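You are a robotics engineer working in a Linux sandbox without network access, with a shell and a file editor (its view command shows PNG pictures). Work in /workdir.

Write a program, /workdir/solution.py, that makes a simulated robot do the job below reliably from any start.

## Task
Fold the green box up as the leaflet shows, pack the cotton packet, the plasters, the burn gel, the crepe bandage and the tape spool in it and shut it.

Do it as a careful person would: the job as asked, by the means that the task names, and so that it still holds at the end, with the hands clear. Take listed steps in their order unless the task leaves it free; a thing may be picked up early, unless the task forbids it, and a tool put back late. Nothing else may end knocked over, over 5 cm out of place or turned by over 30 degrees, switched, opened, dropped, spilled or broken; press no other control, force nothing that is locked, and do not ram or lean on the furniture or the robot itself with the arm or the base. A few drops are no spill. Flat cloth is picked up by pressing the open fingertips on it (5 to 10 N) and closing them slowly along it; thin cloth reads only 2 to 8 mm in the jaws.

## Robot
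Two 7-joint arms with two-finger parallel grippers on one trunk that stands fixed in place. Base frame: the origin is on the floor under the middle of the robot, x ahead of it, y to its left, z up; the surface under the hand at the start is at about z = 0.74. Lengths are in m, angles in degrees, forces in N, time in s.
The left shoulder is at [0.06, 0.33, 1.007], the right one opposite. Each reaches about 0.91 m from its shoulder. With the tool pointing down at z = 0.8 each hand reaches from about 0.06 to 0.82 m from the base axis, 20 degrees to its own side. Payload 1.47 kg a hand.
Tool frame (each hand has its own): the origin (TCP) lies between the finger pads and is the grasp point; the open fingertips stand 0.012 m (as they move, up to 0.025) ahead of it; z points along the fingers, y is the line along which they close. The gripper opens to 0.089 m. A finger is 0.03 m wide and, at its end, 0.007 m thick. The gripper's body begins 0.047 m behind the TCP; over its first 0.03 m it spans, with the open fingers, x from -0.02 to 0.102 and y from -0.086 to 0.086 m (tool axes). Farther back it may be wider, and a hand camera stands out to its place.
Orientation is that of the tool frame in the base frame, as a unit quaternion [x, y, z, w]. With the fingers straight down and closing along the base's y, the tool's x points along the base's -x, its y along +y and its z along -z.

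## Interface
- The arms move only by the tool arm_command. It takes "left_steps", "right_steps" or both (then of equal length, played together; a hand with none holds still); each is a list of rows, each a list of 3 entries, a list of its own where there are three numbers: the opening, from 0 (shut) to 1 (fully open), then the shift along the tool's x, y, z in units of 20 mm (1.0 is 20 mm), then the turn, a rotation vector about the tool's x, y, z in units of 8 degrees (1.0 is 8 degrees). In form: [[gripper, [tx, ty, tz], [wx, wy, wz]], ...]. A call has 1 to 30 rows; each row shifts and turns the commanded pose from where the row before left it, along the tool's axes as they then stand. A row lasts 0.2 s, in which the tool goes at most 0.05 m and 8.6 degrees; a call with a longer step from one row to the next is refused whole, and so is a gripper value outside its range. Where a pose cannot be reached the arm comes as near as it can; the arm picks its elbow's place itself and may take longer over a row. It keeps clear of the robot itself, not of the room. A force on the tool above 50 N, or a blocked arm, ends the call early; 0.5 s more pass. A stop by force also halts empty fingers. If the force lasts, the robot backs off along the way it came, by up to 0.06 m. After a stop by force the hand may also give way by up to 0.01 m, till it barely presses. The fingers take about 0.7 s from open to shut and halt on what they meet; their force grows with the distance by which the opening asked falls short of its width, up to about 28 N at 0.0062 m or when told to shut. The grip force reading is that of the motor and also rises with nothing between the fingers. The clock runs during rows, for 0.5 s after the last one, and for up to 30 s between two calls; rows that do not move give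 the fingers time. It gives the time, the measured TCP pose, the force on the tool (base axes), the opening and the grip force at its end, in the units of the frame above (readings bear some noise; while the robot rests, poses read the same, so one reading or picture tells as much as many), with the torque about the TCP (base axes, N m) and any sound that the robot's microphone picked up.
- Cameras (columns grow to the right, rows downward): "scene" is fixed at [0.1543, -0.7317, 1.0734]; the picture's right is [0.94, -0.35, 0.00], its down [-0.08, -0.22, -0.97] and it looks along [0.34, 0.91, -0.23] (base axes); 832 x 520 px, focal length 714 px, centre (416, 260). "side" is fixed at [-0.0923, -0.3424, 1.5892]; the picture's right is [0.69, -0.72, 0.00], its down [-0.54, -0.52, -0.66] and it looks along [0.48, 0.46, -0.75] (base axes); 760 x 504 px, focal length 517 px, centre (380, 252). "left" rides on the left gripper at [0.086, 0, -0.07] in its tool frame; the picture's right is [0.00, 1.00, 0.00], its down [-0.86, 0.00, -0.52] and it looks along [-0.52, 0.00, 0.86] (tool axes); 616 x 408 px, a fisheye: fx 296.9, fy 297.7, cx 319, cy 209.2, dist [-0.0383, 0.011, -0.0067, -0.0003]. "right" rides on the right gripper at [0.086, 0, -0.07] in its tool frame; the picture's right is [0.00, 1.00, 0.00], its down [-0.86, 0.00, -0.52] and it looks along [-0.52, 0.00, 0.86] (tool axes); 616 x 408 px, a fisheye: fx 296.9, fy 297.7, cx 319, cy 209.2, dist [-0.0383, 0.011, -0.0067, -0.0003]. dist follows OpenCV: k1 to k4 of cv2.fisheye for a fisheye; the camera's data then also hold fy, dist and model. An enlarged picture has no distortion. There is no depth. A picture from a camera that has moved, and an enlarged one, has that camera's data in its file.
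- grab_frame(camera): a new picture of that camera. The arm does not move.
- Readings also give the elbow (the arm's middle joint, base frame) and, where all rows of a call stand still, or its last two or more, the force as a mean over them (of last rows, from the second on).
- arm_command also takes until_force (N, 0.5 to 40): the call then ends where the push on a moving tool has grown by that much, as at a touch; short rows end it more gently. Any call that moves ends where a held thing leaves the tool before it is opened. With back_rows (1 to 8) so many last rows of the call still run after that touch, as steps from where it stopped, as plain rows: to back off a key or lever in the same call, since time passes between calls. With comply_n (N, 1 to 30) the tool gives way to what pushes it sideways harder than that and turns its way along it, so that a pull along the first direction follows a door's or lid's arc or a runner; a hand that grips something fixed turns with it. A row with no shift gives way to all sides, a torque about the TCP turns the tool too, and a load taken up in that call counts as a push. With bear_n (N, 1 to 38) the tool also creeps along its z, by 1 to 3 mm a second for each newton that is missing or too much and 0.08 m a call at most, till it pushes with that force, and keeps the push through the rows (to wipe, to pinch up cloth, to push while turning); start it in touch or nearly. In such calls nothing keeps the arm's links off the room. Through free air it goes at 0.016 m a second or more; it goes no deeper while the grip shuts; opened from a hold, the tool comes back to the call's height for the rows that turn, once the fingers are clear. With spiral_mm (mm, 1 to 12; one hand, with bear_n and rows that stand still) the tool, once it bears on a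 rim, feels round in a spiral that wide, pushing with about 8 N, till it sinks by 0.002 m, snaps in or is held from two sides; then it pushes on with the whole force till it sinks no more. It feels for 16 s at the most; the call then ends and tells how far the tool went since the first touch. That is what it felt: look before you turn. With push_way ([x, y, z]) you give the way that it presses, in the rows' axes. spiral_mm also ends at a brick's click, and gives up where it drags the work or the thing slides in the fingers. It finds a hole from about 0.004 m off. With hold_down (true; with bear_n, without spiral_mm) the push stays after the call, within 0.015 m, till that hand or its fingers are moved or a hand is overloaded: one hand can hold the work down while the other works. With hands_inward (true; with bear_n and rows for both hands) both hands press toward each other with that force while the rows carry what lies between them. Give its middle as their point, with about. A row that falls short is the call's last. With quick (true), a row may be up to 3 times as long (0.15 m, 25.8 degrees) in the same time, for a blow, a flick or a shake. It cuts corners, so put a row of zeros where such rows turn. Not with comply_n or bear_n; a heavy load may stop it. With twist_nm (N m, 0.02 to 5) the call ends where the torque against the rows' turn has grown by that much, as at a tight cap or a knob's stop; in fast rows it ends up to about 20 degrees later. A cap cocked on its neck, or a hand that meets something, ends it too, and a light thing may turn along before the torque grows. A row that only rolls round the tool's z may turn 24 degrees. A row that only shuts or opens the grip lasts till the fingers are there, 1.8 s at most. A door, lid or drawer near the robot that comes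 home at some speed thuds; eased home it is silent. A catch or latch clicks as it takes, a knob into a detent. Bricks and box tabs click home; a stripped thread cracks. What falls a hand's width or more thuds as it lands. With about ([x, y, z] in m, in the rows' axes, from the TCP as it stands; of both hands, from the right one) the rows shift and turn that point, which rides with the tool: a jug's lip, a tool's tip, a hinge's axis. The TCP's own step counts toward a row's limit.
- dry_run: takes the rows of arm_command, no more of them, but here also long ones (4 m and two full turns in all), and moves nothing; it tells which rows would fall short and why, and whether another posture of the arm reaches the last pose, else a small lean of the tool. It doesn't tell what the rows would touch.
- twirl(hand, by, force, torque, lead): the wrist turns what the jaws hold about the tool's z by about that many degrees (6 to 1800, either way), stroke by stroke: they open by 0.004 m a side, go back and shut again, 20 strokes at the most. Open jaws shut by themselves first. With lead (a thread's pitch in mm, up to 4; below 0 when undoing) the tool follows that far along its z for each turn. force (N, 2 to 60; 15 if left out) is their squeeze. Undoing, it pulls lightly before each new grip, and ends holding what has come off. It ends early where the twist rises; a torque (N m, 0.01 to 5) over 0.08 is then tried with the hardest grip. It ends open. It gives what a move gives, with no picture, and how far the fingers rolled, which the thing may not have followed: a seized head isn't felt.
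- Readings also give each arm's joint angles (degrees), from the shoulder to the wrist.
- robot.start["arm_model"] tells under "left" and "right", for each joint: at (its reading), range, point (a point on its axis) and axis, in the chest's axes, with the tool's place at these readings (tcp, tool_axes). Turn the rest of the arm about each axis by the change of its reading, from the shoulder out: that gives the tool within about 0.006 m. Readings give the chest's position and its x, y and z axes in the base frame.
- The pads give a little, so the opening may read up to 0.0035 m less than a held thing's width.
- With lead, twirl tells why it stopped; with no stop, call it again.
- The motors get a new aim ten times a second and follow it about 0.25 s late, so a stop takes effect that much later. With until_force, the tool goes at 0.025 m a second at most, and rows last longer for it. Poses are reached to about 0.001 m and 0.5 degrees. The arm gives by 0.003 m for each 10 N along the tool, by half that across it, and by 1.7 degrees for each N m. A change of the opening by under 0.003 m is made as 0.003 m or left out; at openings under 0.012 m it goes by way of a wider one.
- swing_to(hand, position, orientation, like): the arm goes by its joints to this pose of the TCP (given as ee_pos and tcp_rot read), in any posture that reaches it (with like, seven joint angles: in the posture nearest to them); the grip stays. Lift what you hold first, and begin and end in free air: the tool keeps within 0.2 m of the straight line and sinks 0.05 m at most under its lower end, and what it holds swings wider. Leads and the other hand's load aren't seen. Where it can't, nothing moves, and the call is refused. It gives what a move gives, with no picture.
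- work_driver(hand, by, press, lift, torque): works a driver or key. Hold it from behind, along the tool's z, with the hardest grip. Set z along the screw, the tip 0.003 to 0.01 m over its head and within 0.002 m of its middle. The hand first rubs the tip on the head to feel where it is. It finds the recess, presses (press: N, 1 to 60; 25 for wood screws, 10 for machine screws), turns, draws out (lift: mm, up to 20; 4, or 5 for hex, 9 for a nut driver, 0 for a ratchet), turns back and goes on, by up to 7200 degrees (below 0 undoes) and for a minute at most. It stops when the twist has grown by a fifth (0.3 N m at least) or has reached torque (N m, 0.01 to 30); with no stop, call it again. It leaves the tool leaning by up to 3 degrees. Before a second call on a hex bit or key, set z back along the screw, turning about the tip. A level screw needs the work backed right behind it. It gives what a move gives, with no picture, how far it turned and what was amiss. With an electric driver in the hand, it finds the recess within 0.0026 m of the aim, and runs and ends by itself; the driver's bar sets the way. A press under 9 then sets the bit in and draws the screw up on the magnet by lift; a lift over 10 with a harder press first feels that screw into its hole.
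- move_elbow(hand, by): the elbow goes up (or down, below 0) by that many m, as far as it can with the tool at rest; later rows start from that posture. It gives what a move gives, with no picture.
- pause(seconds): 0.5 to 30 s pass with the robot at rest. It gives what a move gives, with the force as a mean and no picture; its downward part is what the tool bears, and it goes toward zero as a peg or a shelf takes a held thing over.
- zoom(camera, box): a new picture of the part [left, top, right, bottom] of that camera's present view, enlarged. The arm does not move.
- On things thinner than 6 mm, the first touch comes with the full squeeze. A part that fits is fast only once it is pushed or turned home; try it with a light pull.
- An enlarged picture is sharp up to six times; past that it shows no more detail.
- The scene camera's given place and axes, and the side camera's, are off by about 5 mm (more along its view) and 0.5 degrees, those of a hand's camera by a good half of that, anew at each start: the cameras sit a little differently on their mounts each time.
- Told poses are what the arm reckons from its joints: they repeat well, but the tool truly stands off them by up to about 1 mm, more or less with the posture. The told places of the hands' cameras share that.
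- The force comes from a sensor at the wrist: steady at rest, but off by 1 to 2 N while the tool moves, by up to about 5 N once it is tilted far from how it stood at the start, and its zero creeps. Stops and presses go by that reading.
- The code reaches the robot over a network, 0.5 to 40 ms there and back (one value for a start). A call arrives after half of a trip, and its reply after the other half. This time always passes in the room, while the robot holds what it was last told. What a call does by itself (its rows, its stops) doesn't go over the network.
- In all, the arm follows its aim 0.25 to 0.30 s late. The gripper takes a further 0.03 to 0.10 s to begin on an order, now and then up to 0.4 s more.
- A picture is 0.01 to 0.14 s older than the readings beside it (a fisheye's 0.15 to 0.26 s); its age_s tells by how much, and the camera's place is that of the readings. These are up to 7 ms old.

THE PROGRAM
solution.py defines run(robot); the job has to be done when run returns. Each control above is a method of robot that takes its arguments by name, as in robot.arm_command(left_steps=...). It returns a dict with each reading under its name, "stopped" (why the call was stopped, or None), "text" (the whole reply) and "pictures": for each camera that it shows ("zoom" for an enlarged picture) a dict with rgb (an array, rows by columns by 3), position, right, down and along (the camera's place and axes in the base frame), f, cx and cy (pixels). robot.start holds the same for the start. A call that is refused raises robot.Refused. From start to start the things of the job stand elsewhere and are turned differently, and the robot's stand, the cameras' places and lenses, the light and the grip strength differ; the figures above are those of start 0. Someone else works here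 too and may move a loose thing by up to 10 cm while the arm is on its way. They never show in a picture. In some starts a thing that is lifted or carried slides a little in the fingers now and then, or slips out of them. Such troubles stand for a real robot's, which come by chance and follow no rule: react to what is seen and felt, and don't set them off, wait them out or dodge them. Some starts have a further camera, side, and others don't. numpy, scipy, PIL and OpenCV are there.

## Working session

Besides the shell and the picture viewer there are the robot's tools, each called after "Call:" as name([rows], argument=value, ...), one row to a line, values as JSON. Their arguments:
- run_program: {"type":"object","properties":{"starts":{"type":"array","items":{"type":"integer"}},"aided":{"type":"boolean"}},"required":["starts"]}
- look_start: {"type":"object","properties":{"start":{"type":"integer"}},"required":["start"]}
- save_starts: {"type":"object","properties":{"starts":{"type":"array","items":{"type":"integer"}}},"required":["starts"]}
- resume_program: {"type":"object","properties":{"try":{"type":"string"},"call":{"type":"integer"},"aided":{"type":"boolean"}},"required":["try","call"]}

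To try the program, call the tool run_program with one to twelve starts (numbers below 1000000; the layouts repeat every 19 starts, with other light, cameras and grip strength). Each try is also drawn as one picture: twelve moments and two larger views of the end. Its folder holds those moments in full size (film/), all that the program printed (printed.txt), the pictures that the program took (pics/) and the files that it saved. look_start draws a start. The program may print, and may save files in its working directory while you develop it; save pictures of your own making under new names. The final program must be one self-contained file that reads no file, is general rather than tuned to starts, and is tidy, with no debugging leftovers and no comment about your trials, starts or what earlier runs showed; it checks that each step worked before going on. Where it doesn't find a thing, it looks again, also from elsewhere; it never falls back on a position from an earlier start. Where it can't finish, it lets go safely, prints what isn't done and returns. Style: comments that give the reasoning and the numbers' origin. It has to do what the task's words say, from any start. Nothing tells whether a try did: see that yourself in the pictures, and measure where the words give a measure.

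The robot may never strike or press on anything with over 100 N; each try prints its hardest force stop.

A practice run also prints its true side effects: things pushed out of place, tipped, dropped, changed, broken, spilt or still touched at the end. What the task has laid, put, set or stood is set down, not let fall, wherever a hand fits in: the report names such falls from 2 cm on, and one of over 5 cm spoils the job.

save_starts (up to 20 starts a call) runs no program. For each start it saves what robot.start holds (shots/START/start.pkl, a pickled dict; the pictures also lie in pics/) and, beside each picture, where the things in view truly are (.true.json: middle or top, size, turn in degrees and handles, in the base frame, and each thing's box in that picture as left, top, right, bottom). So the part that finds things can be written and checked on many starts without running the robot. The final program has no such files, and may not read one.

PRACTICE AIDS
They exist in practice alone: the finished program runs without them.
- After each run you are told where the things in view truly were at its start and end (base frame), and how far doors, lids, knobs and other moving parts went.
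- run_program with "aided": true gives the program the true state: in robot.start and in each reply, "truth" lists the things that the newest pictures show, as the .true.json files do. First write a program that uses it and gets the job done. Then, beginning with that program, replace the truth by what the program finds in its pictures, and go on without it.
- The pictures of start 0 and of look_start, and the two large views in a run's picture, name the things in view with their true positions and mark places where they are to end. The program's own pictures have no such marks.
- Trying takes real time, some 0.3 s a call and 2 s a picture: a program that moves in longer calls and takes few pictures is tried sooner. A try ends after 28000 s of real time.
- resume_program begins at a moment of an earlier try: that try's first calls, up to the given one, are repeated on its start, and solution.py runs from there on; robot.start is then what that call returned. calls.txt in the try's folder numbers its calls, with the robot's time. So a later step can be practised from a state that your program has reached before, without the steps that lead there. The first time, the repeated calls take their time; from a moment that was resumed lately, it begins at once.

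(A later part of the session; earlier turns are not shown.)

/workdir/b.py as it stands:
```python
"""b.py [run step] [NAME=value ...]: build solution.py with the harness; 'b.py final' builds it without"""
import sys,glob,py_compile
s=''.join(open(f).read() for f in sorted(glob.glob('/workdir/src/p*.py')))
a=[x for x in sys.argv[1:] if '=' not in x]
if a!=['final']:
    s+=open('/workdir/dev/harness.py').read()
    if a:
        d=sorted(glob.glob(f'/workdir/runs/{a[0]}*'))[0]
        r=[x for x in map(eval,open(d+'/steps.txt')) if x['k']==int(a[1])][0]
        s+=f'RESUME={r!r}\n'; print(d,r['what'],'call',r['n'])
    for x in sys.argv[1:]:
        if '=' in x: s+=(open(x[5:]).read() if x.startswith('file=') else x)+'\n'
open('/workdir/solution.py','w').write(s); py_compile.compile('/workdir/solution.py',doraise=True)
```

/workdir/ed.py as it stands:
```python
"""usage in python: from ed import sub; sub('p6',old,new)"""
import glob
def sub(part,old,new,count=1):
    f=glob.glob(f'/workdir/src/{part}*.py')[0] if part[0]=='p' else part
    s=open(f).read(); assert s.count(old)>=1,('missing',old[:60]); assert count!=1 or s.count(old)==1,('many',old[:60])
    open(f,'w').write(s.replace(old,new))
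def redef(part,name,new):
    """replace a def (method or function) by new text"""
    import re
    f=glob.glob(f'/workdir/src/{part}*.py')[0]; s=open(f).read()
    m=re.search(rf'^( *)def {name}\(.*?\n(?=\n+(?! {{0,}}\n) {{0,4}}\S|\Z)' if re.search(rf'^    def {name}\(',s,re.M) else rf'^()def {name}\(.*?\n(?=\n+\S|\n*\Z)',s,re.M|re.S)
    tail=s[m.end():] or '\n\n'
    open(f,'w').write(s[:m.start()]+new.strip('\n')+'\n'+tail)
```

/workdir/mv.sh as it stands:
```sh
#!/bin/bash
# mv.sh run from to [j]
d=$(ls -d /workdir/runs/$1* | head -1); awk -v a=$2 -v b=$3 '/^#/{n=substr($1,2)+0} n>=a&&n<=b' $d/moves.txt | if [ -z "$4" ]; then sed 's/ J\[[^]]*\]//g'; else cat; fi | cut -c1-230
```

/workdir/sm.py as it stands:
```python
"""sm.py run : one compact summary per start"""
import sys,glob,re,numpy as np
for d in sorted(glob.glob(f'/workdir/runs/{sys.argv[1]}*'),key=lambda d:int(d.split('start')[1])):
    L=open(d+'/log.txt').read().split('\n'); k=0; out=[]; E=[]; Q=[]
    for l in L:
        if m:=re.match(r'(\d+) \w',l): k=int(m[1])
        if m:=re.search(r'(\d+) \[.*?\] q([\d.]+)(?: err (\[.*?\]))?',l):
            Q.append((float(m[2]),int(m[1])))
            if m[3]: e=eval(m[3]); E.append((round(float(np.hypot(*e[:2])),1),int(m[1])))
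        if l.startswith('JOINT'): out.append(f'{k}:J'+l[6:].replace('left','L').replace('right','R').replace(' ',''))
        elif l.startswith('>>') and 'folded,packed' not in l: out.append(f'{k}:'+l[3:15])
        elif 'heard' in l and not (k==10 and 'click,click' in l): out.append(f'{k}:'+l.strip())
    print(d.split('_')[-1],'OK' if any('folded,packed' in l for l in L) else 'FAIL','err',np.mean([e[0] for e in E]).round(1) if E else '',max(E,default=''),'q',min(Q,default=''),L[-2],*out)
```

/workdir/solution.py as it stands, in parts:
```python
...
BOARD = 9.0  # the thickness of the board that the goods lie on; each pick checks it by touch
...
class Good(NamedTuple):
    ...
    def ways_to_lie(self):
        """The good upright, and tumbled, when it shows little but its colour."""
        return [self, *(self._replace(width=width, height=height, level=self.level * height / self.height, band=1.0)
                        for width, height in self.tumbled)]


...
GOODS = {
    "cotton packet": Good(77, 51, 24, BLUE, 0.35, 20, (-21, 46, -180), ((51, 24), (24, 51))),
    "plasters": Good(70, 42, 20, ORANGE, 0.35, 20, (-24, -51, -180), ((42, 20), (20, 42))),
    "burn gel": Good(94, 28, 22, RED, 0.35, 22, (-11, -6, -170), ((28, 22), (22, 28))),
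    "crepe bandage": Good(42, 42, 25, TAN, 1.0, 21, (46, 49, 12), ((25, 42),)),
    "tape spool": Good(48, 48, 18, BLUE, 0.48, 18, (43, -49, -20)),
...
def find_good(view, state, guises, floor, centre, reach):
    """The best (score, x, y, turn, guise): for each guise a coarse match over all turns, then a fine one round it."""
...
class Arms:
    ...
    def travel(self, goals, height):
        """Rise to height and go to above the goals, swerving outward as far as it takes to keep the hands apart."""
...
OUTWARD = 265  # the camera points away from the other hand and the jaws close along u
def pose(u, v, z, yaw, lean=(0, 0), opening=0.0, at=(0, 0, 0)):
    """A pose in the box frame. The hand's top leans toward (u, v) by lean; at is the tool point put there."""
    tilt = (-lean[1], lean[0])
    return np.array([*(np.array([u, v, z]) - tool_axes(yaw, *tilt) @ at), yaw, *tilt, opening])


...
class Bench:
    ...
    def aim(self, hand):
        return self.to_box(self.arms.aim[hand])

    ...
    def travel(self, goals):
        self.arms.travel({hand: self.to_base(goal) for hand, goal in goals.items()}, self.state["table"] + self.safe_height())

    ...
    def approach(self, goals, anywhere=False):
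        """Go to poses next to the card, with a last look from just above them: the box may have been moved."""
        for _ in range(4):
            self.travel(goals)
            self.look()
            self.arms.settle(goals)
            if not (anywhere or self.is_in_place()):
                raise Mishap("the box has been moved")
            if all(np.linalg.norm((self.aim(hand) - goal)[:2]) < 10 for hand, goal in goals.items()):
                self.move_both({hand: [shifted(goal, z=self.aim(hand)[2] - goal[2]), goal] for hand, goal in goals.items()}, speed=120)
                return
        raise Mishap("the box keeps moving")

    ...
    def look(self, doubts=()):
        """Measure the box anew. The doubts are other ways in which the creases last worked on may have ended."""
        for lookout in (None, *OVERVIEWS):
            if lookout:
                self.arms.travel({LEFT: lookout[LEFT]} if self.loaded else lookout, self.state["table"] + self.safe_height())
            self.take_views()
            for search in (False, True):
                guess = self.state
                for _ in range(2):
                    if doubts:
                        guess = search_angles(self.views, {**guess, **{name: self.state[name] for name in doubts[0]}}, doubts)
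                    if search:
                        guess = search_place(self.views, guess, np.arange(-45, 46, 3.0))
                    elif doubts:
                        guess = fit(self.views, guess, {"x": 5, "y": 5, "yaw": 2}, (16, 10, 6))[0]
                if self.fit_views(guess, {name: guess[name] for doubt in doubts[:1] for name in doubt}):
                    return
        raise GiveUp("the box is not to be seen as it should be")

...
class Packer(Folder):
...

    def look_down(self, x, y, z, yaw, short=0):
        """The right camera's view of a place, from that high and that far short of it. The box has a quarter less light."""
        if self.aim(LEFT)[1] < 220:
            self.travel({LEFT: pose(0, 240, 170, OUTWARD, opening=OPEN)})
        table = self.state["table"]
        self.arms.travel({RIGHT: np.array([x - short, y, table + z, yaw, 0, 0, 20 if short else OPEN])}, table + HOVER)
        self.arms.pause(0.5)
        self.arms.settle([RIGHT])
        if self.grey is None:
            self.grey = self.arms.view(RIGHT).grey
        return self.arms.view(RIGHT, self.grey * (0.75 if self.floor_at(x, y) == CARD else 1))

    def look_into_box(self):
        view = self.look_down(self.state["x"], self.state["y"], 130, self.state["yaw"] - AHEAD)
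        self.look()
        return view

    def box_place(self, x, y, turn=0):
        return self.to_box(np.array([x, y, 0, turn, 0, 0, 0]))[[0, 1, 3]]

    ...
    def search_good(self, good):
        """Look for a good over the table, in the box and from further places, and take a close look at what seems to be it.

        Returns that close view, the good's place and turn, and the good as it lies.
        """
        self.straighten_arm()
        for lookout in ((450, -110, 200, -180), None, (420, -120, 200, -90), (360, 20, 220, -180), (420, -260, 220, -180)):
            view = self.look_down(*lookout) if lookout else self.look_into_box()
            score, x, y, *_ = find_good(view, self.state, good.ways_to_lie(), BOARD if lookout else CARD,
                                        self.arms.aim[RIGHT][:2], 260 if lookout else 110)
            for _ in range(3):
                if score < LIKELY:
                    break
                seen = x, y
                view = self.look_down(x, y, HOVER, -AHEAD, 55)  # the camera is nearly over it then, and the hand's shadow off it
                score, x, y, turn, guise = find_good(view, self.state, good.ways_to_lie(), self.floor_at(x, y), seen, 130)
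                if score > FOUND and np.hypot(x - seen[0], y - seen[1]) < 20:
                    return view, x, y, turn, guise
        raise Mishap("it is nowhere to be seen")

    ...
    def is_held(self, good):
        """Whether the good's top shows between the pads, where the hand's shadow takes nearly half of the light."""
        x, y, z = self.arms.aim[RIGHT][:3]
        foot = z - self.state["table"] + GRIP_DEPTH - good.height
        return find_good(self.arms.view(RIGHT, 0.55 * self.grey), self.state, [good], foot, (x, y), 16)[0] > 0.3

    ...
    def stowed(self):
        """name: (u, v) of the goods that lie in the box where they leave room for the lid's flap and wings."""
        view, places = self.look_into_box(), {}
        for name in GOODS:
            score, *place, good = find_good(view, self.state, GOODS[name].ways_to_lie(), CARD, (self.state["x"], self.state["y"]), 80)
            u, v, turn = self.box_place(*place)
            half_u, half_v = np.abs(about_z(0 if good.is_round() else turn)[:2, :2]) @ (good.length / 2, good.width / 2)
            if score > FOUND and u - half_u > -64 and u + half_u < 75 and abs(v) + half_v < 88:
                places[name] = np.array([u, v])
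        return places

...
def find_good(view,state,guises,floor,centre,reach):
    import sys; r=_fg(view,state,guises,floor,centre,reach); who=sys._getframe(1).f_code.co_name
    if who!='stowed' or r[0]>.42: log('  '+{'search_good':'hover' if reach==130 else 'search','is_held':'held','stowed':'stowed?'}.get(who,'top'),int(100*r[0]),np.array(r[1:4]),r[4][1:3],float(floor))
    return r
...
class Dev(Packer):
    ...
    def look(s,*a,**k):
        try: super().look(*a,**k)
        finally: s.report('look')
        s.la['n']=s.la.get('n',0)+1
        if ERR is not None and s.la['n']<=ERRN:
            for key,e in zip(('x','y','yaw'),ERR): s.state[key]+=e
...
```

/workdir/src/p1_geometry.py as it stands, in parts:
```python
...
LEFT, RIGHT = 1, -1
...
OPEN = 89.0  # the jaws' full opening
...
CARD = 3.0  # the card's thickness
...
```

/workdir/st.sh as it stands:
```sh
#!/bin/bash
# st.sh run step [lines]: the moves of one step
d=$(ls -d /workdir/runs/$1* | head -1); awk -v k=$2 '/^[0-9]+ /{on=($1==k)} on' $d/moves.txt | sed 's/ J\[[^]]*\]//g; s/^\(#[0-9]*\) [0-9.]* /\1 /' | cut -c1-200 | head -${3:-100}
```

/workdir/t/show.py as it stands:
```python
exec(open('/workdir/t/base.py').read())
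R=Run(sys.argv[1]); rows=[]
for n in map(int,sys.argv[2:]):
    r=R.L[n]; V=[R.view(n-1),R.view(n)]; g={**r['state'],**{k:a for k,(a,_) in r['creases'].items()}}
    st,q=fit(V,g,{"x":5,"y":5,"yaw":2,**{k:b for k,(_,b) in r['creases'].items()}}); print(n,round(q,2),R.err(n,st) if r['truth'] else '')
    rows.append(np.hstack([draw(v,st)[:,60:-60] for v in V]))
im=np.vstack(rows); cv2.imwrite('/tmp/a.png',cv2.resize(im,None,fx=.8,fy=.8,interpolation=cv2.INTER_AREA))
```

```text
truly, at the start (base frame, m): green box middle [0.445, 0.154, 0.741], turned -110.0 degrees; cotton packet middle [0.513, -0.055, 0.761], turned -75.0 degrees; green box inside top [0.446, 0.153, 0.743], turned -110.0 degrees; plasters middle [0.442, -0.154, 0.759], turned -89.0 degrees; burn gel middle [0.329, -0.12, 0.76], turned -79.0 degrees; crepe bandage middle [0.524, -0.151, 0.761], turned -83.0 degrees; tape spool middle [0.416, -0.059, 0.758], turned -83.0 degrees; goods board middle [0.427, -0.108, 0.744], turned -83.0 degrees; green box front wall middle [0.348, 0.189, 0.741], turned to -0.0 degrees (shut 90.0, open 0.0); green box back wall middle [0.542, 0.119, 0.741], turned to 0.0 degrees (shut 90.0, open 0.0); green box right side middle [0.403, 0.038, 0.741], turned to -0.0 degrees (shut 90.0, open 0.0); green box wall top middle [0.319, 0.199, 0.741], turned to -0.0 degrees (shut 90.0, open 0.0); green box left side middle [0.486, 0.27, 0.741], turned to -0.0 degrees (shut 90.0, open 0.0); green box right lid wing middle [0.599, -0.021, 0.741], turned to 0.0 degrees (shut 90.0, open 0.0); green box inner wall middle [0.292, 0.209, 0.741], turned to -0.0 degrees (shut 90.0, open 0.0); green box right front ear middle [0.307, 0.073, 0.741], turned to 0.0 degrees (shut 90.0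, open 0.0)
truly, at the end (base frame, m): green box middle [0.395, 0.156, 0.741], turned -90.0 degrees; cotton packet middle [0.374, 0.209, 0.755], turned 0.0 degrees; green box inside top [0.396, 0.156, 0.743], turned -90.0 degrees; plasters middle [0.37, 0.093, 0.753], turned -1.0 degrees; burn gel middle [0.384, 0.151, 0.754], turned 10.0 degrees; crepe bandage middle [0.44, 0.204, 0.755], turned 19.0 degrees; tape spool middle [0.439, 0.109, 0.752], turned -13.0 degrees; green box left lid wing middle [0.399, 0.248, 0.773], turned to 90.5 degrees (shut 90.0, open 0.0); green box left side middle [0.395, 0.252, 0.768], turned to 91.3 degrees (shut 90.0, open 0.0); green box right lid wing middle [0.399, 0.063, 0.773], turned to 88.8 degrees (shut 90.0, open 0.0); green box left back ear middle [0.468, 0.222, 0.767], turned to 89.5 degrees (shut 90.0, open 0.0); goods board middle [0.426, -0.107, 0.744], turned -83.0 degrees; green box right side middle [0.394, 0.06, 0.768], turned to 90.9 degrees (shut 90.0, open 0.0); green box right back ear middle [0.468, 0.089, 0.768], turned to 89.5 degrees (shut 90.0, open 0.0); green box lid middle [0.402, 0.156, 0.793], turned to 93.4 degrees (shut 90.0, open 0.0); green box back wall middle [0.472, 0.156, 0.768], turned to 87.7 degrees (shut 90.0, open 0.0)
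truly, parts that move: green box front wall turns from 90 (shut) to 0 (open) degrees: -0 at the start, -0 to 90.6 on the way, 89.5 at the end; green box back wall turns from 90 (shut) to 0 (open) degrees: 0 at the start, -0.2 to 87.7 on the way, 87.7 at the end; green box right side turns from 90 (shut) to 0 (open) degrees: -0 at the start, -0 to 156.7 on the way, 90.9 at the end; green box wall top turns from 90 (shut) to 0 (open) degrees: -0 at the start, -0 to 97.7 on the way, 93.4 at the end; green box left side turns from 90 (shut) to 0 (open) degrees: -0 at the start, -0 to 158.1 on the way, 91.3 at the end; green box right lid wing turns from 90 (shut) to 0 (open) degrees: 0 at the start, 0 to 150.2 on the way, 88.8 at the end; green box inner wall turns from 90 (shut) to 0 (open) degrees: -0 at the start, -1.6 to 110.2 on the way, 85.8 at the end; green box right front ear turns from 90 (shut) to 0 (open) degrees: 0 at the start, -65.1 to 163.6 on the way, 89.6 at the end
The box is folded, packed and shut.

start 53: the program ran to its end; ended at 847 s after 584 calls; force stops 0; side effects: none; picture: runs/114_start53/film.png
truly, at the start (base frame, m): green box middle [0.367, 0.153, 0.741], turned -87.0 degrees; cotton packet middle [0.504, -0.051, 0.761], turned -73.0 degrees; green box inside top [0.368, 0.153, 0.743], turned -87.0 degrees; plasters middle [0.437, -0.152, 0.759], turned -87.0 degrees; burn gel middle [0.323, -0.121, 0.76], turned -77.0 degrees; crepe bandage middle [0.519, -0.146, 0.761], turned -81.0 degrees; tape spool middle [0.407, -0.058, 0.758], turned -81.0 degrees; green box back wall middle [0.47, 0.159, 0.741], turned to -0.0 degrees (shut 90.0, open 0.0); green box right back ear middle [0.477, 0.037,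 0.741], turned to 0.0 degrees (shut 90.0, open 0.0); green box lid middle [0.568, 0.165, 0.741], turned to 0.0 degrees (shut 90.0, open 0.0); green box left back ear middle [0.462, 0.282, 0.741], turned to 0.0 degrees (shut 90.0, open 0.0); green box right side middle [0.374, 0.03, 0.741], turned to 0.0 degrees (shut 90.0, open 0.0); goods board middle [0.42, -0.106, 0.744], turned -81.0 degrees; green box left side middle [0.359, 0.276, 0.741], turned to 0.0 degrees (shut 90.0, open 0.0); green box right lid wing middle [0.578, 0.054, 0.741], turned to 0.0 degrees (shut 90.0, open 0.0); green box front wall middle [0.264, 0.147, 0.741], turned to -0.0 degrees (shut 90.0, open 0.0)
truly, at the end (base frame, m): green box middle [0.392, 0.155, 0.741], turned -90.0 degrees; cotton packet middle [0.371, 0.209, 0.755], turned 0.0 degrees; green box inside top [0.394, 0.155, 0.743], turned -90.0 degrees; plasters middle [0.37, 0.093, 0.753], turned 0.0 degrees; burn gel middle [0.382, 0.15, 0.754], turned 10.0 degrees; crepe bandage middle [0.435, 0.204, 0.755], turned 21.0 degrees; tape spool middle [0.436, 0.108, 0.752], turned -11.0 degrees; green box right lid wing middle [0.396, 0.063, 0.774], turned to 89.7 degrees (shut 90.0, open 0.0); green box left lid wing middle [0.397, 0.248, 0.774], turned to 89.5 degrees (shut 90.0, open 0.0); goods board middle [0.42, -0.106, 0.744], turned -81.0 degrees; green box right side middle [0.392, 0.059, 0.768], turned to 90.6 degrees (shut 90.0, open 0.0); green box left side middle [0.393, 0.251, 0.768], turned to 91.3 degrees (shut 90.0, open 0.0); green box right back ear middle [0.466, 0.088, 0.768], turned to 89.5 degrees (shut 90.0, open 0.0); green box left back ear middle [0.466, 0.222, 0.767], turned to 89.5 degrees (shut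 90.0, open 0.0); green box lid middle [0.399, 0.155, 0.794], turned to 92.8 degrees (shut 90.0, open 0.0); green box back wall middle [0.47, 0.155, 0.768], turned to 87.6 degrees (shut 90.0, open 0.0)
truly, parts that move: green box back wall turns from 90 (shut) to 0 (open) degrees: -0 at the start, -0 to 87.6 on the way, 87.6 at the end; green box right back ear turns from 90 (shut) to 0 (open) degrees: 0 at the start, -68.1 to 168.1 on the way, 89.5 at the end; green box lid turns from 90 (shut) to 0 (open) degrees: 0 at the start, -0.3 to 92.9 on the way, 92.8 at the end; green box left back ear turns from 90 (shut) to 0 (open) degrees: 0 at the start, -65.8 to 164.3 on the way, 89.5 at the end; green box right side turns from 90 (shut) to 0 (open) degrees: 0 at the start, 0 to 157.7 on the way, 90.6 at the end; green box left side turns from 90 (shut) to 0 (open) degrees: 0 at the start, 0 to 157 on the way, 91.3 at the end; green box right lid wing turns from 90 (shut) to 0 (open) degrees: 0 at the start, 0 to 152.9 on the way, 89.7 at the end; green box front wall turns from 90 (shut) to 0 (open) degrees: -0 at the start, -0 to 90.6 on the way, 89.5 at the end
Not right yet: bringing the blank into reach.
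The box is folded, packed and shut.

start 35: the program ran to its end; ended at 868 s after 600 calls; force stops 0; side effects: none; picture: runs/114_start35/film.png
truly, at the start (base frame, m): green box middle [0.388, 0.188, 0.741], turned -118.0 degrees; cotton packet middle [0.485, -0.068, 0.761], turned -78.0 degrees; green box inside top [0.39, 0.187, 0.743], turned -118.0 degrees; plasters middle [0.409, -0.163, 0.759], turned -92.0 degrees; burn gel middle [0.298, -0.122, 0.76], turned -82.0 degrees; crepe bandage middle [0.491, -0.164, 0.761], turned -86.0 degrees; tape spool middle [0.387, -0.067, 0.758], turned -86.0 degrees; green box left side middle [0.446, 0.297, 0.741], turned to -0.0 degrees (shut 90.0, open 0.0); green box left back ear middle [0.536, 0.248, 0.741], turned to 0.0 degrees (shut 90.0, open 0.0); green box back wall middle [0.479, 0.139, 0.741], turned to -0.0 degrees (shut 90.0, open 0.0); goods board middle [0.396, -0.116, 0.744], turned -86.0 degrees; green box left front ear middle [0.355, 0.345, 0.741], turned to -0.0 degrees (shut 90.0, open 0.0); green box left lid wing middle [0.621, 0.191, 0.741], turned to 0.0 degrees (shut 90.0, open 0.0); green box front wall middle [0.297, 0.236, 0.741], turned to -0.0 degrees (shut 90.0, open 0.0); green box lid middle [0.566, 0.093, 0.741], turned to -0.0 degrees (shut 90.0, open 0.0); green box wall top middle [0.271, 0.251, 0.741], turned to -0.0 degrees (shut 90.0, open 0.0)
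truly, at the end (base frame, m): green box middle [0.392, 0.156, 0.741], turned -90.0 degrees; cotton packet middle [0.37, 0.21, 0.755], turned 1.0 degrees; green box inside top [0.394, 0.156, 0.743], turned -90.0 degrees; plasters middle [0.369, 0.093, 0.753], turned 0.0 degrees; burn gel middle [0.38, 0.15, 0.754], turned 10.0 degrees; crepe bandage middle [0.436, 0.206, 0.755], turned 16.0 degrees; tape spool middle [0.434, 0.109, 0.752], turned -17.0 degrees; green box left lid wing middle [0.396, 0.248, 0.774], turned to 89.9 degrees (shut 90.0, open 0.0); green box right lid wing middle [0.396, 0.064, 0.774], turned to 90.8 degrees (shut 90.0, open 0.0); green box left side middle [0.392, 0.252, 0.768], turned to 91.3 degrees (shut 90.0, open 0.0); green box left back ear middle [0.466, 0.223, 0.767], turned to 89.5 degrees (shut 90.0, open 0.0); green box right side middle [0.392, 0.06, 0.768], turned to 90.9 degrees (shut 90.0, open 0.0); green box right back ear middle [0.466, 0.089, 0.768], turned to 89.5 degrees (shut 90.0, open 0.0); goods board middle [0.396, -0.116, 0.744], turned -86.0 degrees; green box lid middle [0.399, 0.156, 0.794], turned to 92.7 degrees (shut 90.0, open 0.0); green box back wall middle [0.47, 0.156, 0.768], turned to 87.6 degrees (shut 90.0, open 0.0)
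truly, parts that move: green box left side turns from 90 (shut) to 0 (open) degrees: -0 at the start, -0 to 157.6 on the way, 91.3 at the end; green box left back ear turns from 90 (shut) to 0 (open) degrees: 0 at the start, -68 to 165.2 on the way, 89.5 at the end; green box back wall turns from 90 (shut) to 0 (open) degrees: -0 at the start, -0.1 to 87.6 on the way, 87.6 at the end; green box left front ear turns from 90 (shut) to 0 (open) degrees: -0 at the start, -68.1 to 162.6 on the way, 89.6 at the end; green box left lid wing turns from 90 (shut) to 0 (open) degrees: 0 at the start, 0 to 153 on the way, 89.9 at the end; green box front wall turns from 90 (shut) to 0 (open) degrees: -0 at the start, -0 to 90.6 on the way, 89.5 at the end; green box lid turns from 90 (shut) to 0 (open) degrees: -0 at the start, -0.5 to 92.7 on the way, 92.7 at the end; green box wall top turns from 90 (shut) to 0 (open) degrees: -0 at the start, -0 to 97.7 on the way, 92.9 at the end
Trouble with packing the burn gel: it slipped out of the fingers
The box is folded, packed and shut.

start 36: the program ran to its end; ended at 837 s after 584 calls; force stops 0; side effects: none; picture: runs/114_start36/film.png
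truly, at the start (base frame, m): green box middle [0.406, 0.213, 0.741], turned -92.0 degrees; cotton packet middle [0.473, -0.077, 0.761], turned -86.0 degrees; green box inside top [0.408, 0.213, 0.743], turned -92.0 degrees; plasters middle [0.385, -0.161, 0.759], turned -100.0 degrees; burn gel middle [0.28, -0.105, 0.76], turned -90.0 degrees; crepe bandage middle [0.466, -0.173, 0.761], turned -94.0 degrees; tape spool middle [0.377, -0.062, 0.758], turned -94.0 degrees; green box back wall middle [0.509, 0.21, 0.741], turned to -0.0 degrees (shut 90.0, open 0.0); green box left back ear middle [0.513, 0.333, 0.741], turned to 0.0 degrees (shut 90.0, open 0.0); green box left side middle [0.41, 0.336, 0.741], turned to 0.0 degrees (shut 90.0, open 0.0); goods board middle [0.378, -0.112, 0.744], turned -94.0 degrees; green box lid middle [0.607, 0.206, 0.741], turned to 0.0 degrees (shut 90.0, open 0.0); green box left lid wing middle [0.614, 0.318, 0.741], turned to 0.0 degrees (shut 90.0, open 0.0); green box front wall middle [0.303, 0.217, 0.741], turned to -0.0 degrees (shut 90.0, open 0.0); green box right back ear middle [0.504, 0.087, 0.741], turned to 0.0 degrees (shut 90.0, open 0.0); green box right side middle [0.402, 0.09, 0.741], turned to 0.0 degrees (shut 90.0, open 0.0)
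truly, at the end (base frame, m): green box middle [0.392, 0.157, 0.741], turned -90.0 degrees; cotton packet middle [0.373, 0.211, 0.755], turned -1.0 degrees; green box inside top [0.394, 0.157, 0.743], turned -90.0 degrees; plasters middle [0.369, 0.095, 0.753], turned -1.0 degrees; burn gel middle [0.382, 0.151, 0.754], turned 9.0 degrees; crepe bandage middle [0.439, 0.206, 0.755], turned 7.0 degrees; tape spool middle [0.436, 0.108, 0.752], turned -25.0 degrees; green box left lid wing middle [0.397, 0.249, 0.774], turned to 89.6 degrees (shut 90.0, open 0.0); green box right lid wing middle [0.396, 0.065, 0.774], turned to 89.6 degrees (shut 90.0, open 0.0); green box left side middle [0.393, 0.253, 0.768], turned to 91.3 degrees (shut 90.0, open 0.0); green box right side middle [0.392, 0.061, 0.768], turned to 90.7 degrees (shut 90.0, open 0.0); green box left back ear middle [0.466, 0.223, 0.767], turned to 89.5 degrees (shut 90.0, open 0.0); green box right back ear middle [0.465, 0.089, 0.768], turned to 89.5 degrees (shut 90.0, open 0.0); goods board middle [0.378, -0.112, 0.744], turned -94.0 degrees; green box lid middle [0.4, 0.157, 0.794], turned to 92.8 degrees (shut 90.0, open 0.0); green box back wall middle [0.47, 0.156, 0.768], turned to 87.6 degrees (shut 90.0, open 0.0)
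truly, parts that move: green box back wall turns from 90 (shut) to 0 (open) degrees: -0 at the start, -0.1 to 87.6 on the way, 87.6 at the end; green box left back ear turns from 90 (shut) to 0 (open) degrees: 0 at the start, -68.6 to 166 on the way, 89.5 at the end; green box left side turns from 90 (shut) to 0 (open) degrees: 0 at the start, 0 to 157.8 on the way, 91.3 at the end; green box lid turns from 90 (shut) to 0 (open) degrees: 0 at the start, -0.4 to 92.8 on the way, 92.8 at the end; green box left lid wing turns from 90 (shut) to 0 (open) degrees: 0 at the start, 0 to 152.2 on the way, 89.6 at the end; green box front wall turns from 90 (shut) to 0 (open) degrees: -0 at the start, -0 to 90.6 on the way, 89.5 at the end; green box right back ear turns from 90 (shut) to 0 (open) degrees: 0 at the start, -65.8 to 166.6 on the way, 89.5 at the end; green box right side turns from 90 (shut) to 0 (open) degrees: 0 at the start, 0 to 157 on the way, 90.7 at the end
The box is folded, packed and shut.

start 37: the program ran to its end; ended at 860 s after 594 calls; force stops 1, the hardest at 50 N; side effects: none; picture: runs/114_start37/film.png
truly, at the start (base frame, m): green box middle [0.443, 0.185, 0.741], turned -101.0 degrees; cotton packet middle [0.452, -0.088, 0.761], turned -78.0 degrees; green box inside top [0.444, 0.184, 0.743], turned -101.0 degrees; plasters middle [0.378, -0.184, 0.759], turned -92.0 degrees; burn gel middle [0.266, -0.145, 0.76], turned -82.0 degrees; crepe bandage middle [0.46, -0.184, 0.761], turned -86.0 degrees; tape spool middle [0.355, -0.088, 0.758], turned -86.0 degrees; goods board middle [0.364, -0.137, 0.744], turned -86.0 degrees; green box right front ear middle [0.319, 0.083, 0.741], turned to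 -0.0 degrees (shut 90.0, open 0.0); green box right side middle [0.42, 0.064, 0.741], turned to 0.0 degrees (shut 90.0, open 0.0); green box front wall middle [0.341, 0.204, 0.741], turned to -0.0 degrees (shut 90.0, open 0.0); green box wall top middle [0.312, 0.21, 0.741], turned to -0.0 degrees (shut 90.0, open 0.0); green box inner wall middle [0.283, 0.215, 0.741], turned to -0.0 degrees (shut 90.0, open 0.0); green box right back ear middle [0.52, 0.045, 0.741], turned to 0.0 degrees (shut 90.0, open 0.0); green box right lid wing middle [0.623, 0.036, 0.741], turned to 0.0 degrees (shut 90.0, open 0.0); green box back wall middle [0.544, 0.165, 0.741], turned to -0.0 degrees (shut 90.0, open 0.0)
truly, at the end (base frame, m): green box middle [0.394, 0.155, 0.741], turned -90.0 degrees; cotton packet middle [0.374, 0.209, 0.755], turned 0.0 degrees; green box inside top [0.396, 0.155, 0.743], turned -90.0 degrees; plasters middle [0.371, 0.093, 0.753], turned 0.0 degrees; burn gel middle [0.383, 0.15, 0.754], turned 10.0 degrees; crepe bandage middle [0.44, 0.205, 0.755], turned 17.0 degrees; tape spool middle [0.438, 0.107, 0.752], turned -15.0 degrees; green box left lid wing middle [0.398, 0.247, 0.773], turned to 90.6 degrees (shut 90.0, open 0.0); green box right lid wing middle [0.398, 0.063, 0.773], turned to 89.8 degrees (shut 90.0, open 0.0); green box left side middle [0.394, 0.251, 0.768], turned to 91.3 degrees (shut 90.0, open 0.0); green box left back ear middle [0.467, 0.222, 0.767], turned to 89.5 degrees (shut 90.0, open 0.0); green box right side middle [0.394, 0.059, 0.768], turned to 90.7 degrees (shut 90.0, open 0.0); green box right back ear middle [0.467, 0.089, 0.768], turned to 89.5 degrees (shut 90.0, open 0.0); goods board middle [0.364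, -0.137, 0.744], turned -86.0 degrees; green box lid middle [0.401, 0.155, 0.793], turned to 93.1 degrees (shut 90.0, open 0.0); green box back wall middle [0.472, 0.156, 0.768], turned to 87.7 degrees (shut 90.0, open 0.0)
truly, parts that move: green box right front ear turns from 90 (shut) to 0 (open) degrees: -0 at the start, -60.8 to 163.4 on the way, 89.6 at the end; green box right side turns from 90 (shut) to 0 (open) degrees: 0 at the start, 0 to 155.4 on the way, 90.7 at the end; green box front wall turns from 90 (shut) to 0 (open) degrees: -0 at the start, -0 to 90.6 on the way, 89.5 at the end; green box wall top turns from 90 (shut) to 0 (open) degrees: -0 at the start, -0 to 97.6 on the way, 92.7 at the end; green box inner wall turns from 90 (shut) to 0 (open) degrees: -0 at the start, -0.8 to 110.6 on the way, 86.5 at the end; green box right back ear turns from 90 (shut) to 0 (open) degrees: 0 at the start, -60.7 to 168 on the way, 89.5 at the end; green box right lid wing turns from 90 (shut) to 0 (open) degrees: 0 at the start, 0 to 152.9 on the way, 89.8 at the end; green box back wall turns from 90 (shut) to 0 (open) degrees: -0 at the start, -0.3 to 87.7 on the way, 87.7 at the end
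Trouble with folding in the left back ear: stopped in row 7 (right hand): the force on the tool passed its limit at 50 N (the readings are from after the stop); the commanded pose is now the measured one
The box is folded, packed and shut.
```

```bash
cd /workdir; python3 sm.py 114
```

```text
start28 OK err 1.2 (2.4, 319) q (0.84, 524) end 570 real 836
start31 OK err 1.5 (2.3, 598) q (0.72, 547) end 626 real 916 1:Not right ye 23:Trouble with
start32 OK err 0.8 (2.1, 491) q (0.85, 550) end 569 real 831
start33 OK err 1.3 (4.1, 356) q (0.77, 544) end 590 real 843
start35 OK err 0.8 (1.7, 521) q (0.83, 580) end 600 real 868 22:Trouble with
start36 OK err 0.7 (2.0, 331) q (0.91, 270) end 584 real 838
start37 OK err 1.0 (2.2, 548) q (0.84, 574) end 594 real 866 12:Trouble with
start45 OK err 1.1 (2.3, 348) q (0.84, 582) end 601 real 870 8:Not right ye
start48 OK err 0.8 (1.8, 273) q (0.87, 550) end 569 real 836
start49 OK err 1.0 (2.4, 531) q (0.86, 343) end 577 real 843
start53 OK err 1.0 (2.0, 286) q (0.86, 564) end 584 real 853 1:Not right ye
```

```bash
cd /workdir; for d in runs/114*; do echo -n "${d##*start}:$(grep heard $d/log.txt | tr -s ' ' | tr '\n' ' ') "; done; echo; ./st.sh 114_start37 12 14 | cut -c1-150; ./st.sh 114_start48 10 40 | grep -v " R \[" | sed 's/other \[[^]]*\]//' | cut -c1-150
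```

```text
28: heard 199 click,click  31: heard 223 click,click  32: heard 200 click,click  33: heard 215 click,click  35: heard 198 click,click  36: heard 215 click,click  37: heard 206 click,click  45: heard 231 click,click  48: heard 197 click,click  49: heard 199 click,click  53: heard 213 click,click  
12 folding in the left back ear #224 t314
#225 L [82.2,145.1,89.8] F [-0.2,-0.4,0.1] g0.0/16.6 R [160.3,-70.9,89.4] F [-1.8,-1.1,0.2] g0.0/18.8 
  look 228 [265,193,-2] q0.97 err [-0.4,-0.4,-0.1]
#229 L [81.3,145.6,10.2] F [-0.1,-0.8,-0.2] g0.0/17.0 R [159.9,-69.2,20.7] F [0.1,0.1,0.1] g0.0/19.1 
#230 R [161.6,-68.2,2.8] F [-2.9,-4.3,13.9] g0.0/19.0 
#231 R [161.6,-68,2.7] F [-4,-4.1,21.2] g0.0/18.5 
#232 R [161.6,-68.1,2.7] F [-1.1,-1.2,23.2] g0.0/18.6 
#233 R [161.7,-68,2.7] F [-1.6,-0.9,26] g0.0/18.9 
#234 L [31.7,71.5,9.8] F [0.3,-0.6,0.5] g0.0/17.5 other [-1.5,-0.9,25.9] LBE=165 
#236 L [96.9,54,9.6] F [0.3,-0.5,-0.1] g0.0/17.3 other [-1.6,-0.8,26.1] LBE=89 
#237 R [162.1,-68.9,4.4] F [-0.6,-0.7,1.7] g0.0/0.1 box [263,194,1,-2] row 7 (right hand): the force on the tool passed its limit 
>> Trouble with folding in the left back ear: stopped in row 7 (right hand): the force on the tool passed its limit at 50 N (the readings are from aft
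#238 L [97.1,54.4,10.1] F [0.4,-0.3,-0.1] g12.1/0.0 
#239 R [162.3,-66.9,5.2] F [0.8,0.5,2.6] g11.5/0.1 
10 locking the inner wall #180 t257
  look 184 [443,179,-7] q0.98 err [0.6,0.6,-0.2]
#190 L [-64.5,-1,20.6] F [1.4,-0.1,4.2] g37.6/0.9  FW=89 WT=98 IW=49 
#191 L [-67.6,-0.9,17.4] F [3.6,-0.7,0.6] g33.6/1.8  IW=57 
#192 L [-69.6,-0.8,18.3] F [-2.9,0.8,2.9] g19.5/21.3  WT=75 IW=94 LFE=92 tab [17.6,4] [90.6,74.7,93.5] [0,0,0] 
#193 L [-72.2,-0.8,18.1] F [-1.5,0.3,0.1] g9.9/21.6  WT=69 IW=111 tab [6.9,3.7] [90.5,69.2,110.8] [0,0,0] 
#194 L [-72.1,-0.4,17.8] F [4.1,-0.3,-0.2] g9.1/22.2  LFE=90 tab [6.8,3.8] [90,69.1,110.9] [0,0,0] 
#195 L [-72.3,-0.6,17.8] F [7.7,1.8,3.9] g9.1/21.7  tab [6.8,3.8] [90,69.2,110.8] [0,0,0] 
#196 L [-75.7,-0.5,15.1] F [5,2,2.8] g15.7/2.8  WT=79 IW=102 tab [6.9,2.7] [89.7,78.7,101.6] [0,0,0] 
#197 L [-75.7,-0.9,12] F [5.1,-0.1,3.6] g15.7/2.0  tab [6.9,2.5] [89.7,80.2,100.1] [0,0,0] 
   heard 197 click,click
#198 L [-72.6,-1,11.2] F [-0.4,0,-0.5] g25.6/0.0  IW=99 tab [8,2.5] [89.6,80.3,98.8] [0,0,0] 
#199 L [-72.5,-1.5,66.9] F [-0.3,-0.1,-0.4] g25.6/0.1  tab [8,2.5] [89.6,80.3,98.8] [0,0,0] 
#200 L [-72.6,-0.9,62.5] F [-0.3,0.1,-0.1] g0.0/18.0  tab [8,2.5] [89.6,80.3,98.8] [0,0,0] 
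#201 L [-70,-1.2,55] F [-11.3,3,26.8] g0.0/16.3  WT=91 IW=88 tab [8,0.9] [90.6,91.4,87.8] [0,0,0] 
#202 L [-71.1,-1.9,80.3] F [-0.3,0.1,-0.2] g0.0/18.2  tab [8,1.1] [89.5,91.4,87.8] [0,0,0] 
  look 207 [444,180,-7] q0.98 err [0.2,0.2,-0.1] FW=89(90) WT=92(91) IW=87(88)
```

```bash
cd /workdir; python3 t/show.py 114_start31 547; cp /tmp/a.png /tmp/b.png; python3 t/show.py 114_start33 356; python3 -c "
import cv2,numpy as np
a=np.vstack([cv2.imread('/tmp/b.png'),cv2.imread('/tmp/a.png')]); cv2.imwrite('/tmp/a.png',cv2.resize(a,None,fx=.8,fy=.8,interpolation=cv2.INTER_AREA))"
```

```text
547 0.72 [-1.1  1.7 -0.1]
356 0.9 [-4.1  0.4 -0.5]
```

View /tmp/a.png

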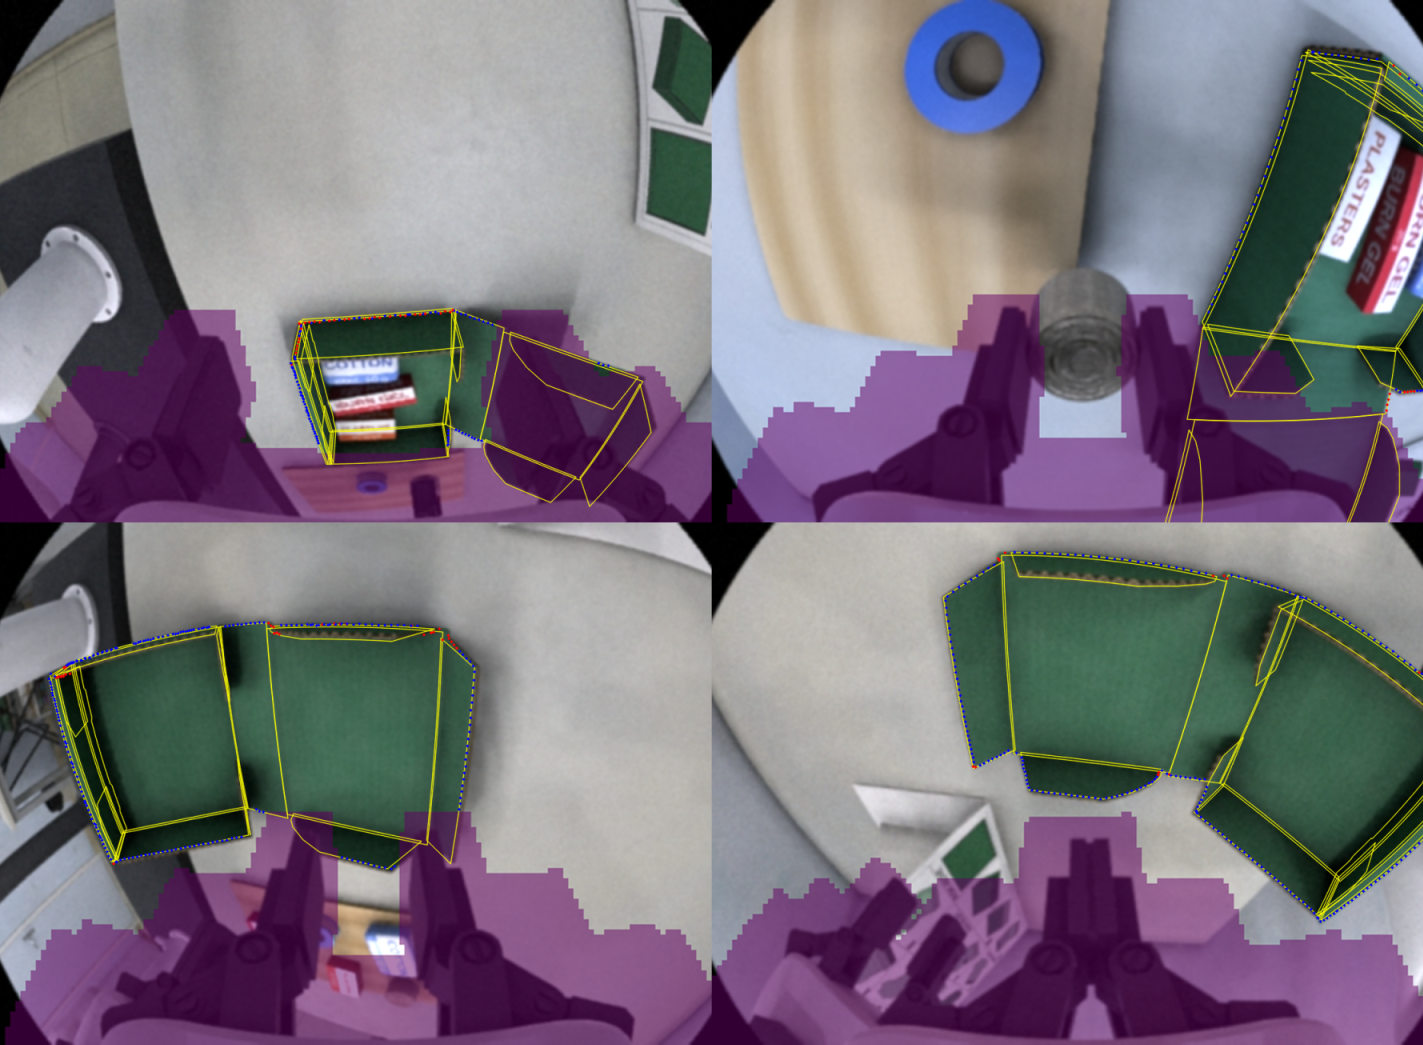

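```bash
cd /workdir; for d in runs/114* runs/112_start2[0-3]; do n=${d##*/}; echo -n "${n##*start}: "; ./st.sh $n 12 14 | grep -E "^#[0-9]+ R" | sed 's/^#[0-9]* R //; s/ g[0-9./]* / /; s/\[1[56][0-9.]*,-[67][0-9.]*,\([0-9.]*\)\]/z\1/' | sed -n '1p;$p' | cut -c1-60 | tr '\n' '|'; echo; done; ./mv.sh 114_start37 233 243 j | cut -c1-170
```

```text
28: z2.7 F [-2.9,-3.2,13.1] |z27.6 F [-0.4,0,0] |
31: z2.8 F [-2.3,-3.2,12.9] box [266,196,1,-2] |z26.4 F [0.2,-0.2,0] |
32: z3.3 F [-3.5,-3,13.5] |z27.4 F [-0.1,-0.1,-0.2] |
33: z1.1 F [-2.3,-2.6,11.1] |z25.4 F [-0.5,0,0.3] |
35: z2.8 F [-3.3,-3.9,14.1] box [266,197,1,-2] |z26.9 F [0.2,0.2,0.2] |
36: z2.5 F [-3,-3.6,13.2] box [265,196,1,-2] |z26 F [0.4,0.1,-0.1] |
37: z2.8 F [-2.9,-4.3,13.9] |z5.2 F [0.8,0.5,2.6] |
45: z3.1 F [-2.8,-4,13.8] |z27.6 F [0,-0.1,0] |
48: z3 F [-3.1,-4.3,14.1] box [267,195,1,-2] |z27.1 F [0,0.1,-0.1] |
49: z3.1 F [-2.6,-3.6,12.9] box [265,196,1,-2] |z27.4 F [0.2,0.2,0.5] |
53: z3 F [-3.2,-2.9,13.8] box [266,196,1,-2] |z26.8 F [-0.1,0.2,-0.1] |
20: z3.5 F [-3,-4.2,14.4] box [268,195,1,-2] |z27.9 F [-0.2,-0.5,-0.2] |
21: z2.7 F [-3.2,-4.2,14.2] box [269,197,1,-2] |z27.2 F [0,-0.3,-0.1] |
22: z3.1 F [-3.8,-4.1,14.9] |z27.6 F [0.2,-0.3,-0.1] |
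23: z2.9 F [-2.8,-3.9,13.7] box [268,196,1,-2] |z26.8 F [0.1,-0.1,0] |
#233 322.9 R [161.7,-68,2.7] F [-1.6,-0.9,26] g0.0/18.9 J[48,30,2,116,24,22,30] 
#234 326.4 L [31.7,71.5,9.8] F [0.3,-0.6,0.5] g0.0/17.5 J[2,-15,20,170,-4,29,23] other [-1.5,-0.9,25.9] J[48,30,2,116,24,22,30] LBE=165 
#236 330.1 L [96.9,54,9.6] F [0.3,-0.5,-0.1] g0.0/17.3 J[0,0,14,153,5,34,8] other [-1.6,-0.8,26.1] J[48,30,2,116,24,22,30] LBE=89 
#237 332.0 R [162.1,-68.9,4.4] F [-0.6,-0.7,1.7] g0.0/0.1 J[49,30,0,114,22,25,32] box [263,194,1,-2] row 7 (right hand): the force on the tool passed its limit 
>> Trouble with folding in the left back ear: stopped in row 7 (right hand): the force on the tool passed its limit at 50 N (the readings are from after the stop); the co
#238 333.0 L [97.1,54.4,10.1] F [0.4,-0.3,-0.1] g12.1/0.0 J[0,0,14,153,5,34,8] 
#239 334.0 R [162.3,-66.9,5.2] F [0.8,0.5,2.6] g11.5/0.1 J[49,30,0,114,22,25,32] 
#240 336.8 L [96.4,54.6,219.6] F [0,-0.5,0] g12.1/0.0 J[1,-25,11,136,7,76,6] 
#241 339.5 R [160.8,-68.9,219.4] F [-0.1,0.2,-0.2] g12.1/0.1 J[50,11,-3,104,13,54,42] 
#242 341.4 R [182.7,-215.5,207.3] F [1.4,1,0] g12.1/0.1 J[45,3,-7,113,0,64,38] 
#243 342.4 L [171.6,102.7,206.8] F [0,-0.7,-0.1] g12.1/0.1 J[5,-17,1,133,0,64,6] 
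```

```bash
cd /workdir; python3 - <<'E'
from ed import *
sub('p7','''    def look_down(self, x, y, z, yaw, short=0):
        """The right camera's view of a place, from that high and that far short of it. The box has a quarter less light."""
        if self.aim(LEFT)[1] < 220:
            self.travel({LEFT: pose(0, 240, 170, OUTWARD, opening=OPEN)})
''','''    def park_left(self):
        """Keep the left hand where it sees the box and leaves the right one room over all of it."""
        if self.aim(LEFT)[1] < 220:
            self.travel({LEFT: pose(0, 240, 170, OUTWARD, opening=OPEN)})

    def look_down(self, x, y, z, yaw, short=0):
        """The right camera's view of a place, from that high and that far short of it. The box has a quarter less light."""
        self.park_left()
''')
sub('p7','''        self.look()
        return view
''','''        self.look()
        self.park_left()
        return view
''')
sub('p7','''        self.look()
        if self.is_held(good):''','''        self.look()
        self.park_left()
        if self.is_held(good):''')
sub('p7','''            view = self.look_down(*lookout) if lookout else self.look_into_box()
            score, x, y, *_ = find_good(view, self.state, good.ways_to_lie(), BOARD if lookout else CARD,
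                                        self.arms.aim[RIGHT][:2], 260 if lookout else 110)
''','''            if lookout:
                score, x, y, *_ = find_good(self.look_down(*lookout), self.state, good.ways_to_lie(), BOARD, lookout[:2], 260)
            else:
                score, x, y, *_ = self.find_in_box(self.look_into_box(), good, 110)
''')
sub('p7','''    def box_place(self''','''    def find_in_box(self, view, good, reach):
        return find_good(view, self.state, good.ways_to_lie(), CARD, (self.state["x"], self.state["y"]), reach)

    def box_place(self''')
sub('p7','''find_good(view, self.state, GOODS[name].ways_to_lie(), CARD, (self.state["x"], self.state["y"]), 80)''','''self.find_in_box(view, GOODS[name], 80)''')
E
sed -n 1,95p src/p1_geometry.py; python3 b.py final; awk 'length>130' solution.py | wc -l; awk 'length>120' solution.py | wc -l; python3 -m pyflakes solution.py 2>&1 | head; grep -n -i -E "trial|start [0-9]|earlier|truth|debug|log\(|open\(" solution.py
```

```text
"""Fold a card mailer box, pack five first-aid goods into it and shut it.

Lengths are in mm, angles in degrees, forces in N.

Box frame: the origin is on the table under the middle of the box's floor, u points to the lid, v to the left,
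z up. A hand pose is [x, y, z, yaw, tilt about x, tilt about y, opening] in the base frame. Its point is the
middle between the fingertips, because the tips do the folding and move against the TCP as the jaws open.
"""
import re
from contextlib import suppress
from typing import NamedTuple

import cv2
import numpy as np
from scipy.spatial.transform import Rotation

# A hand is named by the sign of its side, so that one routine serves both sides and -hand is the other hand.
LEFT, RIGHT = 1, -1
HANDS = (LEFT, RIGHT)
SIDE = {LEFT: "left", RIGHT: "right"}
OPEN = 89.0  # the jaws' full opening
TABLE = 740.0  # the table's height as told


class Mishap(Exception):
    """A step went wrong in a way that another try may mend."""


class GiveUp(Exception):
    """The job cannot be finished."""


def sind(angle):
    return np.sin(np.radians(angle))


def cosd(angle):
    return np.cos(np.radians(angle))


def heading(angle):
    return np.array([cosd(angle), sind(angle)])


def rotation(vector):
    return Rotation.from_rotvec(vector, degrees=True).as_matrix()


def about_z(angle):
    return rotation([0, 0, angle])


# ---------------------------------------------------------------------------------------------------------------
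# The hand's shape


def tool_axes(yaw, tilt_x=0, tilt_y=0):
    """The tool's axes as columns. At yaw 0 the fingers point down and the camera is on the robot's side."""
    return rotation([tilt_x, tilt_y, 0]) @ about_z(yaw) @ np.diag([-1.0, 1.0, -1.0])


def tip_lead(opening):
    """How far the tips stand ahead of the TCP: they ride on 55 mm links, 12 mm ahead when open, 25 at most."""
    return np.sqrt(55 ** 2 - (opening / 2 - 9) ** 2) - 29.75


def hand_blocks(opening):
    """Boxes (low corner, high corner) that enclose the hand, in tool axes from the middle of the tips."""
    pad, body, links = opening / 2, -tip_lead(opening) - 47, 60 + 26 * opening / OPEN
    return np.array([
        [[-15, pad, -39], [15, pad + 13, 0]],  # the fingers
        [[-15, -pad - 13, -39], [15, -pad, 0]],
        [[-15, pad, -60], [15, pad + 35, -30]],  # their knuckles
        [[-15, -pad - 35, -60], [15, -pad, -30]],
        [[-17, -links, -105], [17, links, -55]],  # the links
        [[-38, -52, body - 110], [38, 52, body]],  # the body
        [[30, -22, body - 60], [102, 22, body - 5]],  # the camera
        [[-60, -25, body - 85], [0, 25, body - 30]],  # its clamp
        [[-42, -42, body - 230], [42, 42, body - 110]],  # the wrist
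    ])


CAMERA_BLOCK = 6
BLOCK_SKIN = np.array([p for p in np.ndindex(7, 7, 7) if 0 in p or 6 in p]) / 6


def hand_gap(first, second):
    """The least distance between two hands at these poses."""
    gap = np.inf
    for one, other in ((first, second), (second, first)):
        blocks = hand_blocks(one[6])
        skin = (blocks[:, :1] + BLOCK_SKIN * (blocks[:, 1:] - blocks[:, :1])).reshape(-1, 3)
        skin = (skin @ tool_axes(*one[3:6]).T + one[:3] - other[:3]) @ tool_axes(*other[3:6])
        blocks = hand_blocks(other[6])
        outside = np.maximum(blocks[:, :1] - skin, skin - blocks[:, 1:])
3
45
python3.13: No module named pyflakes
```

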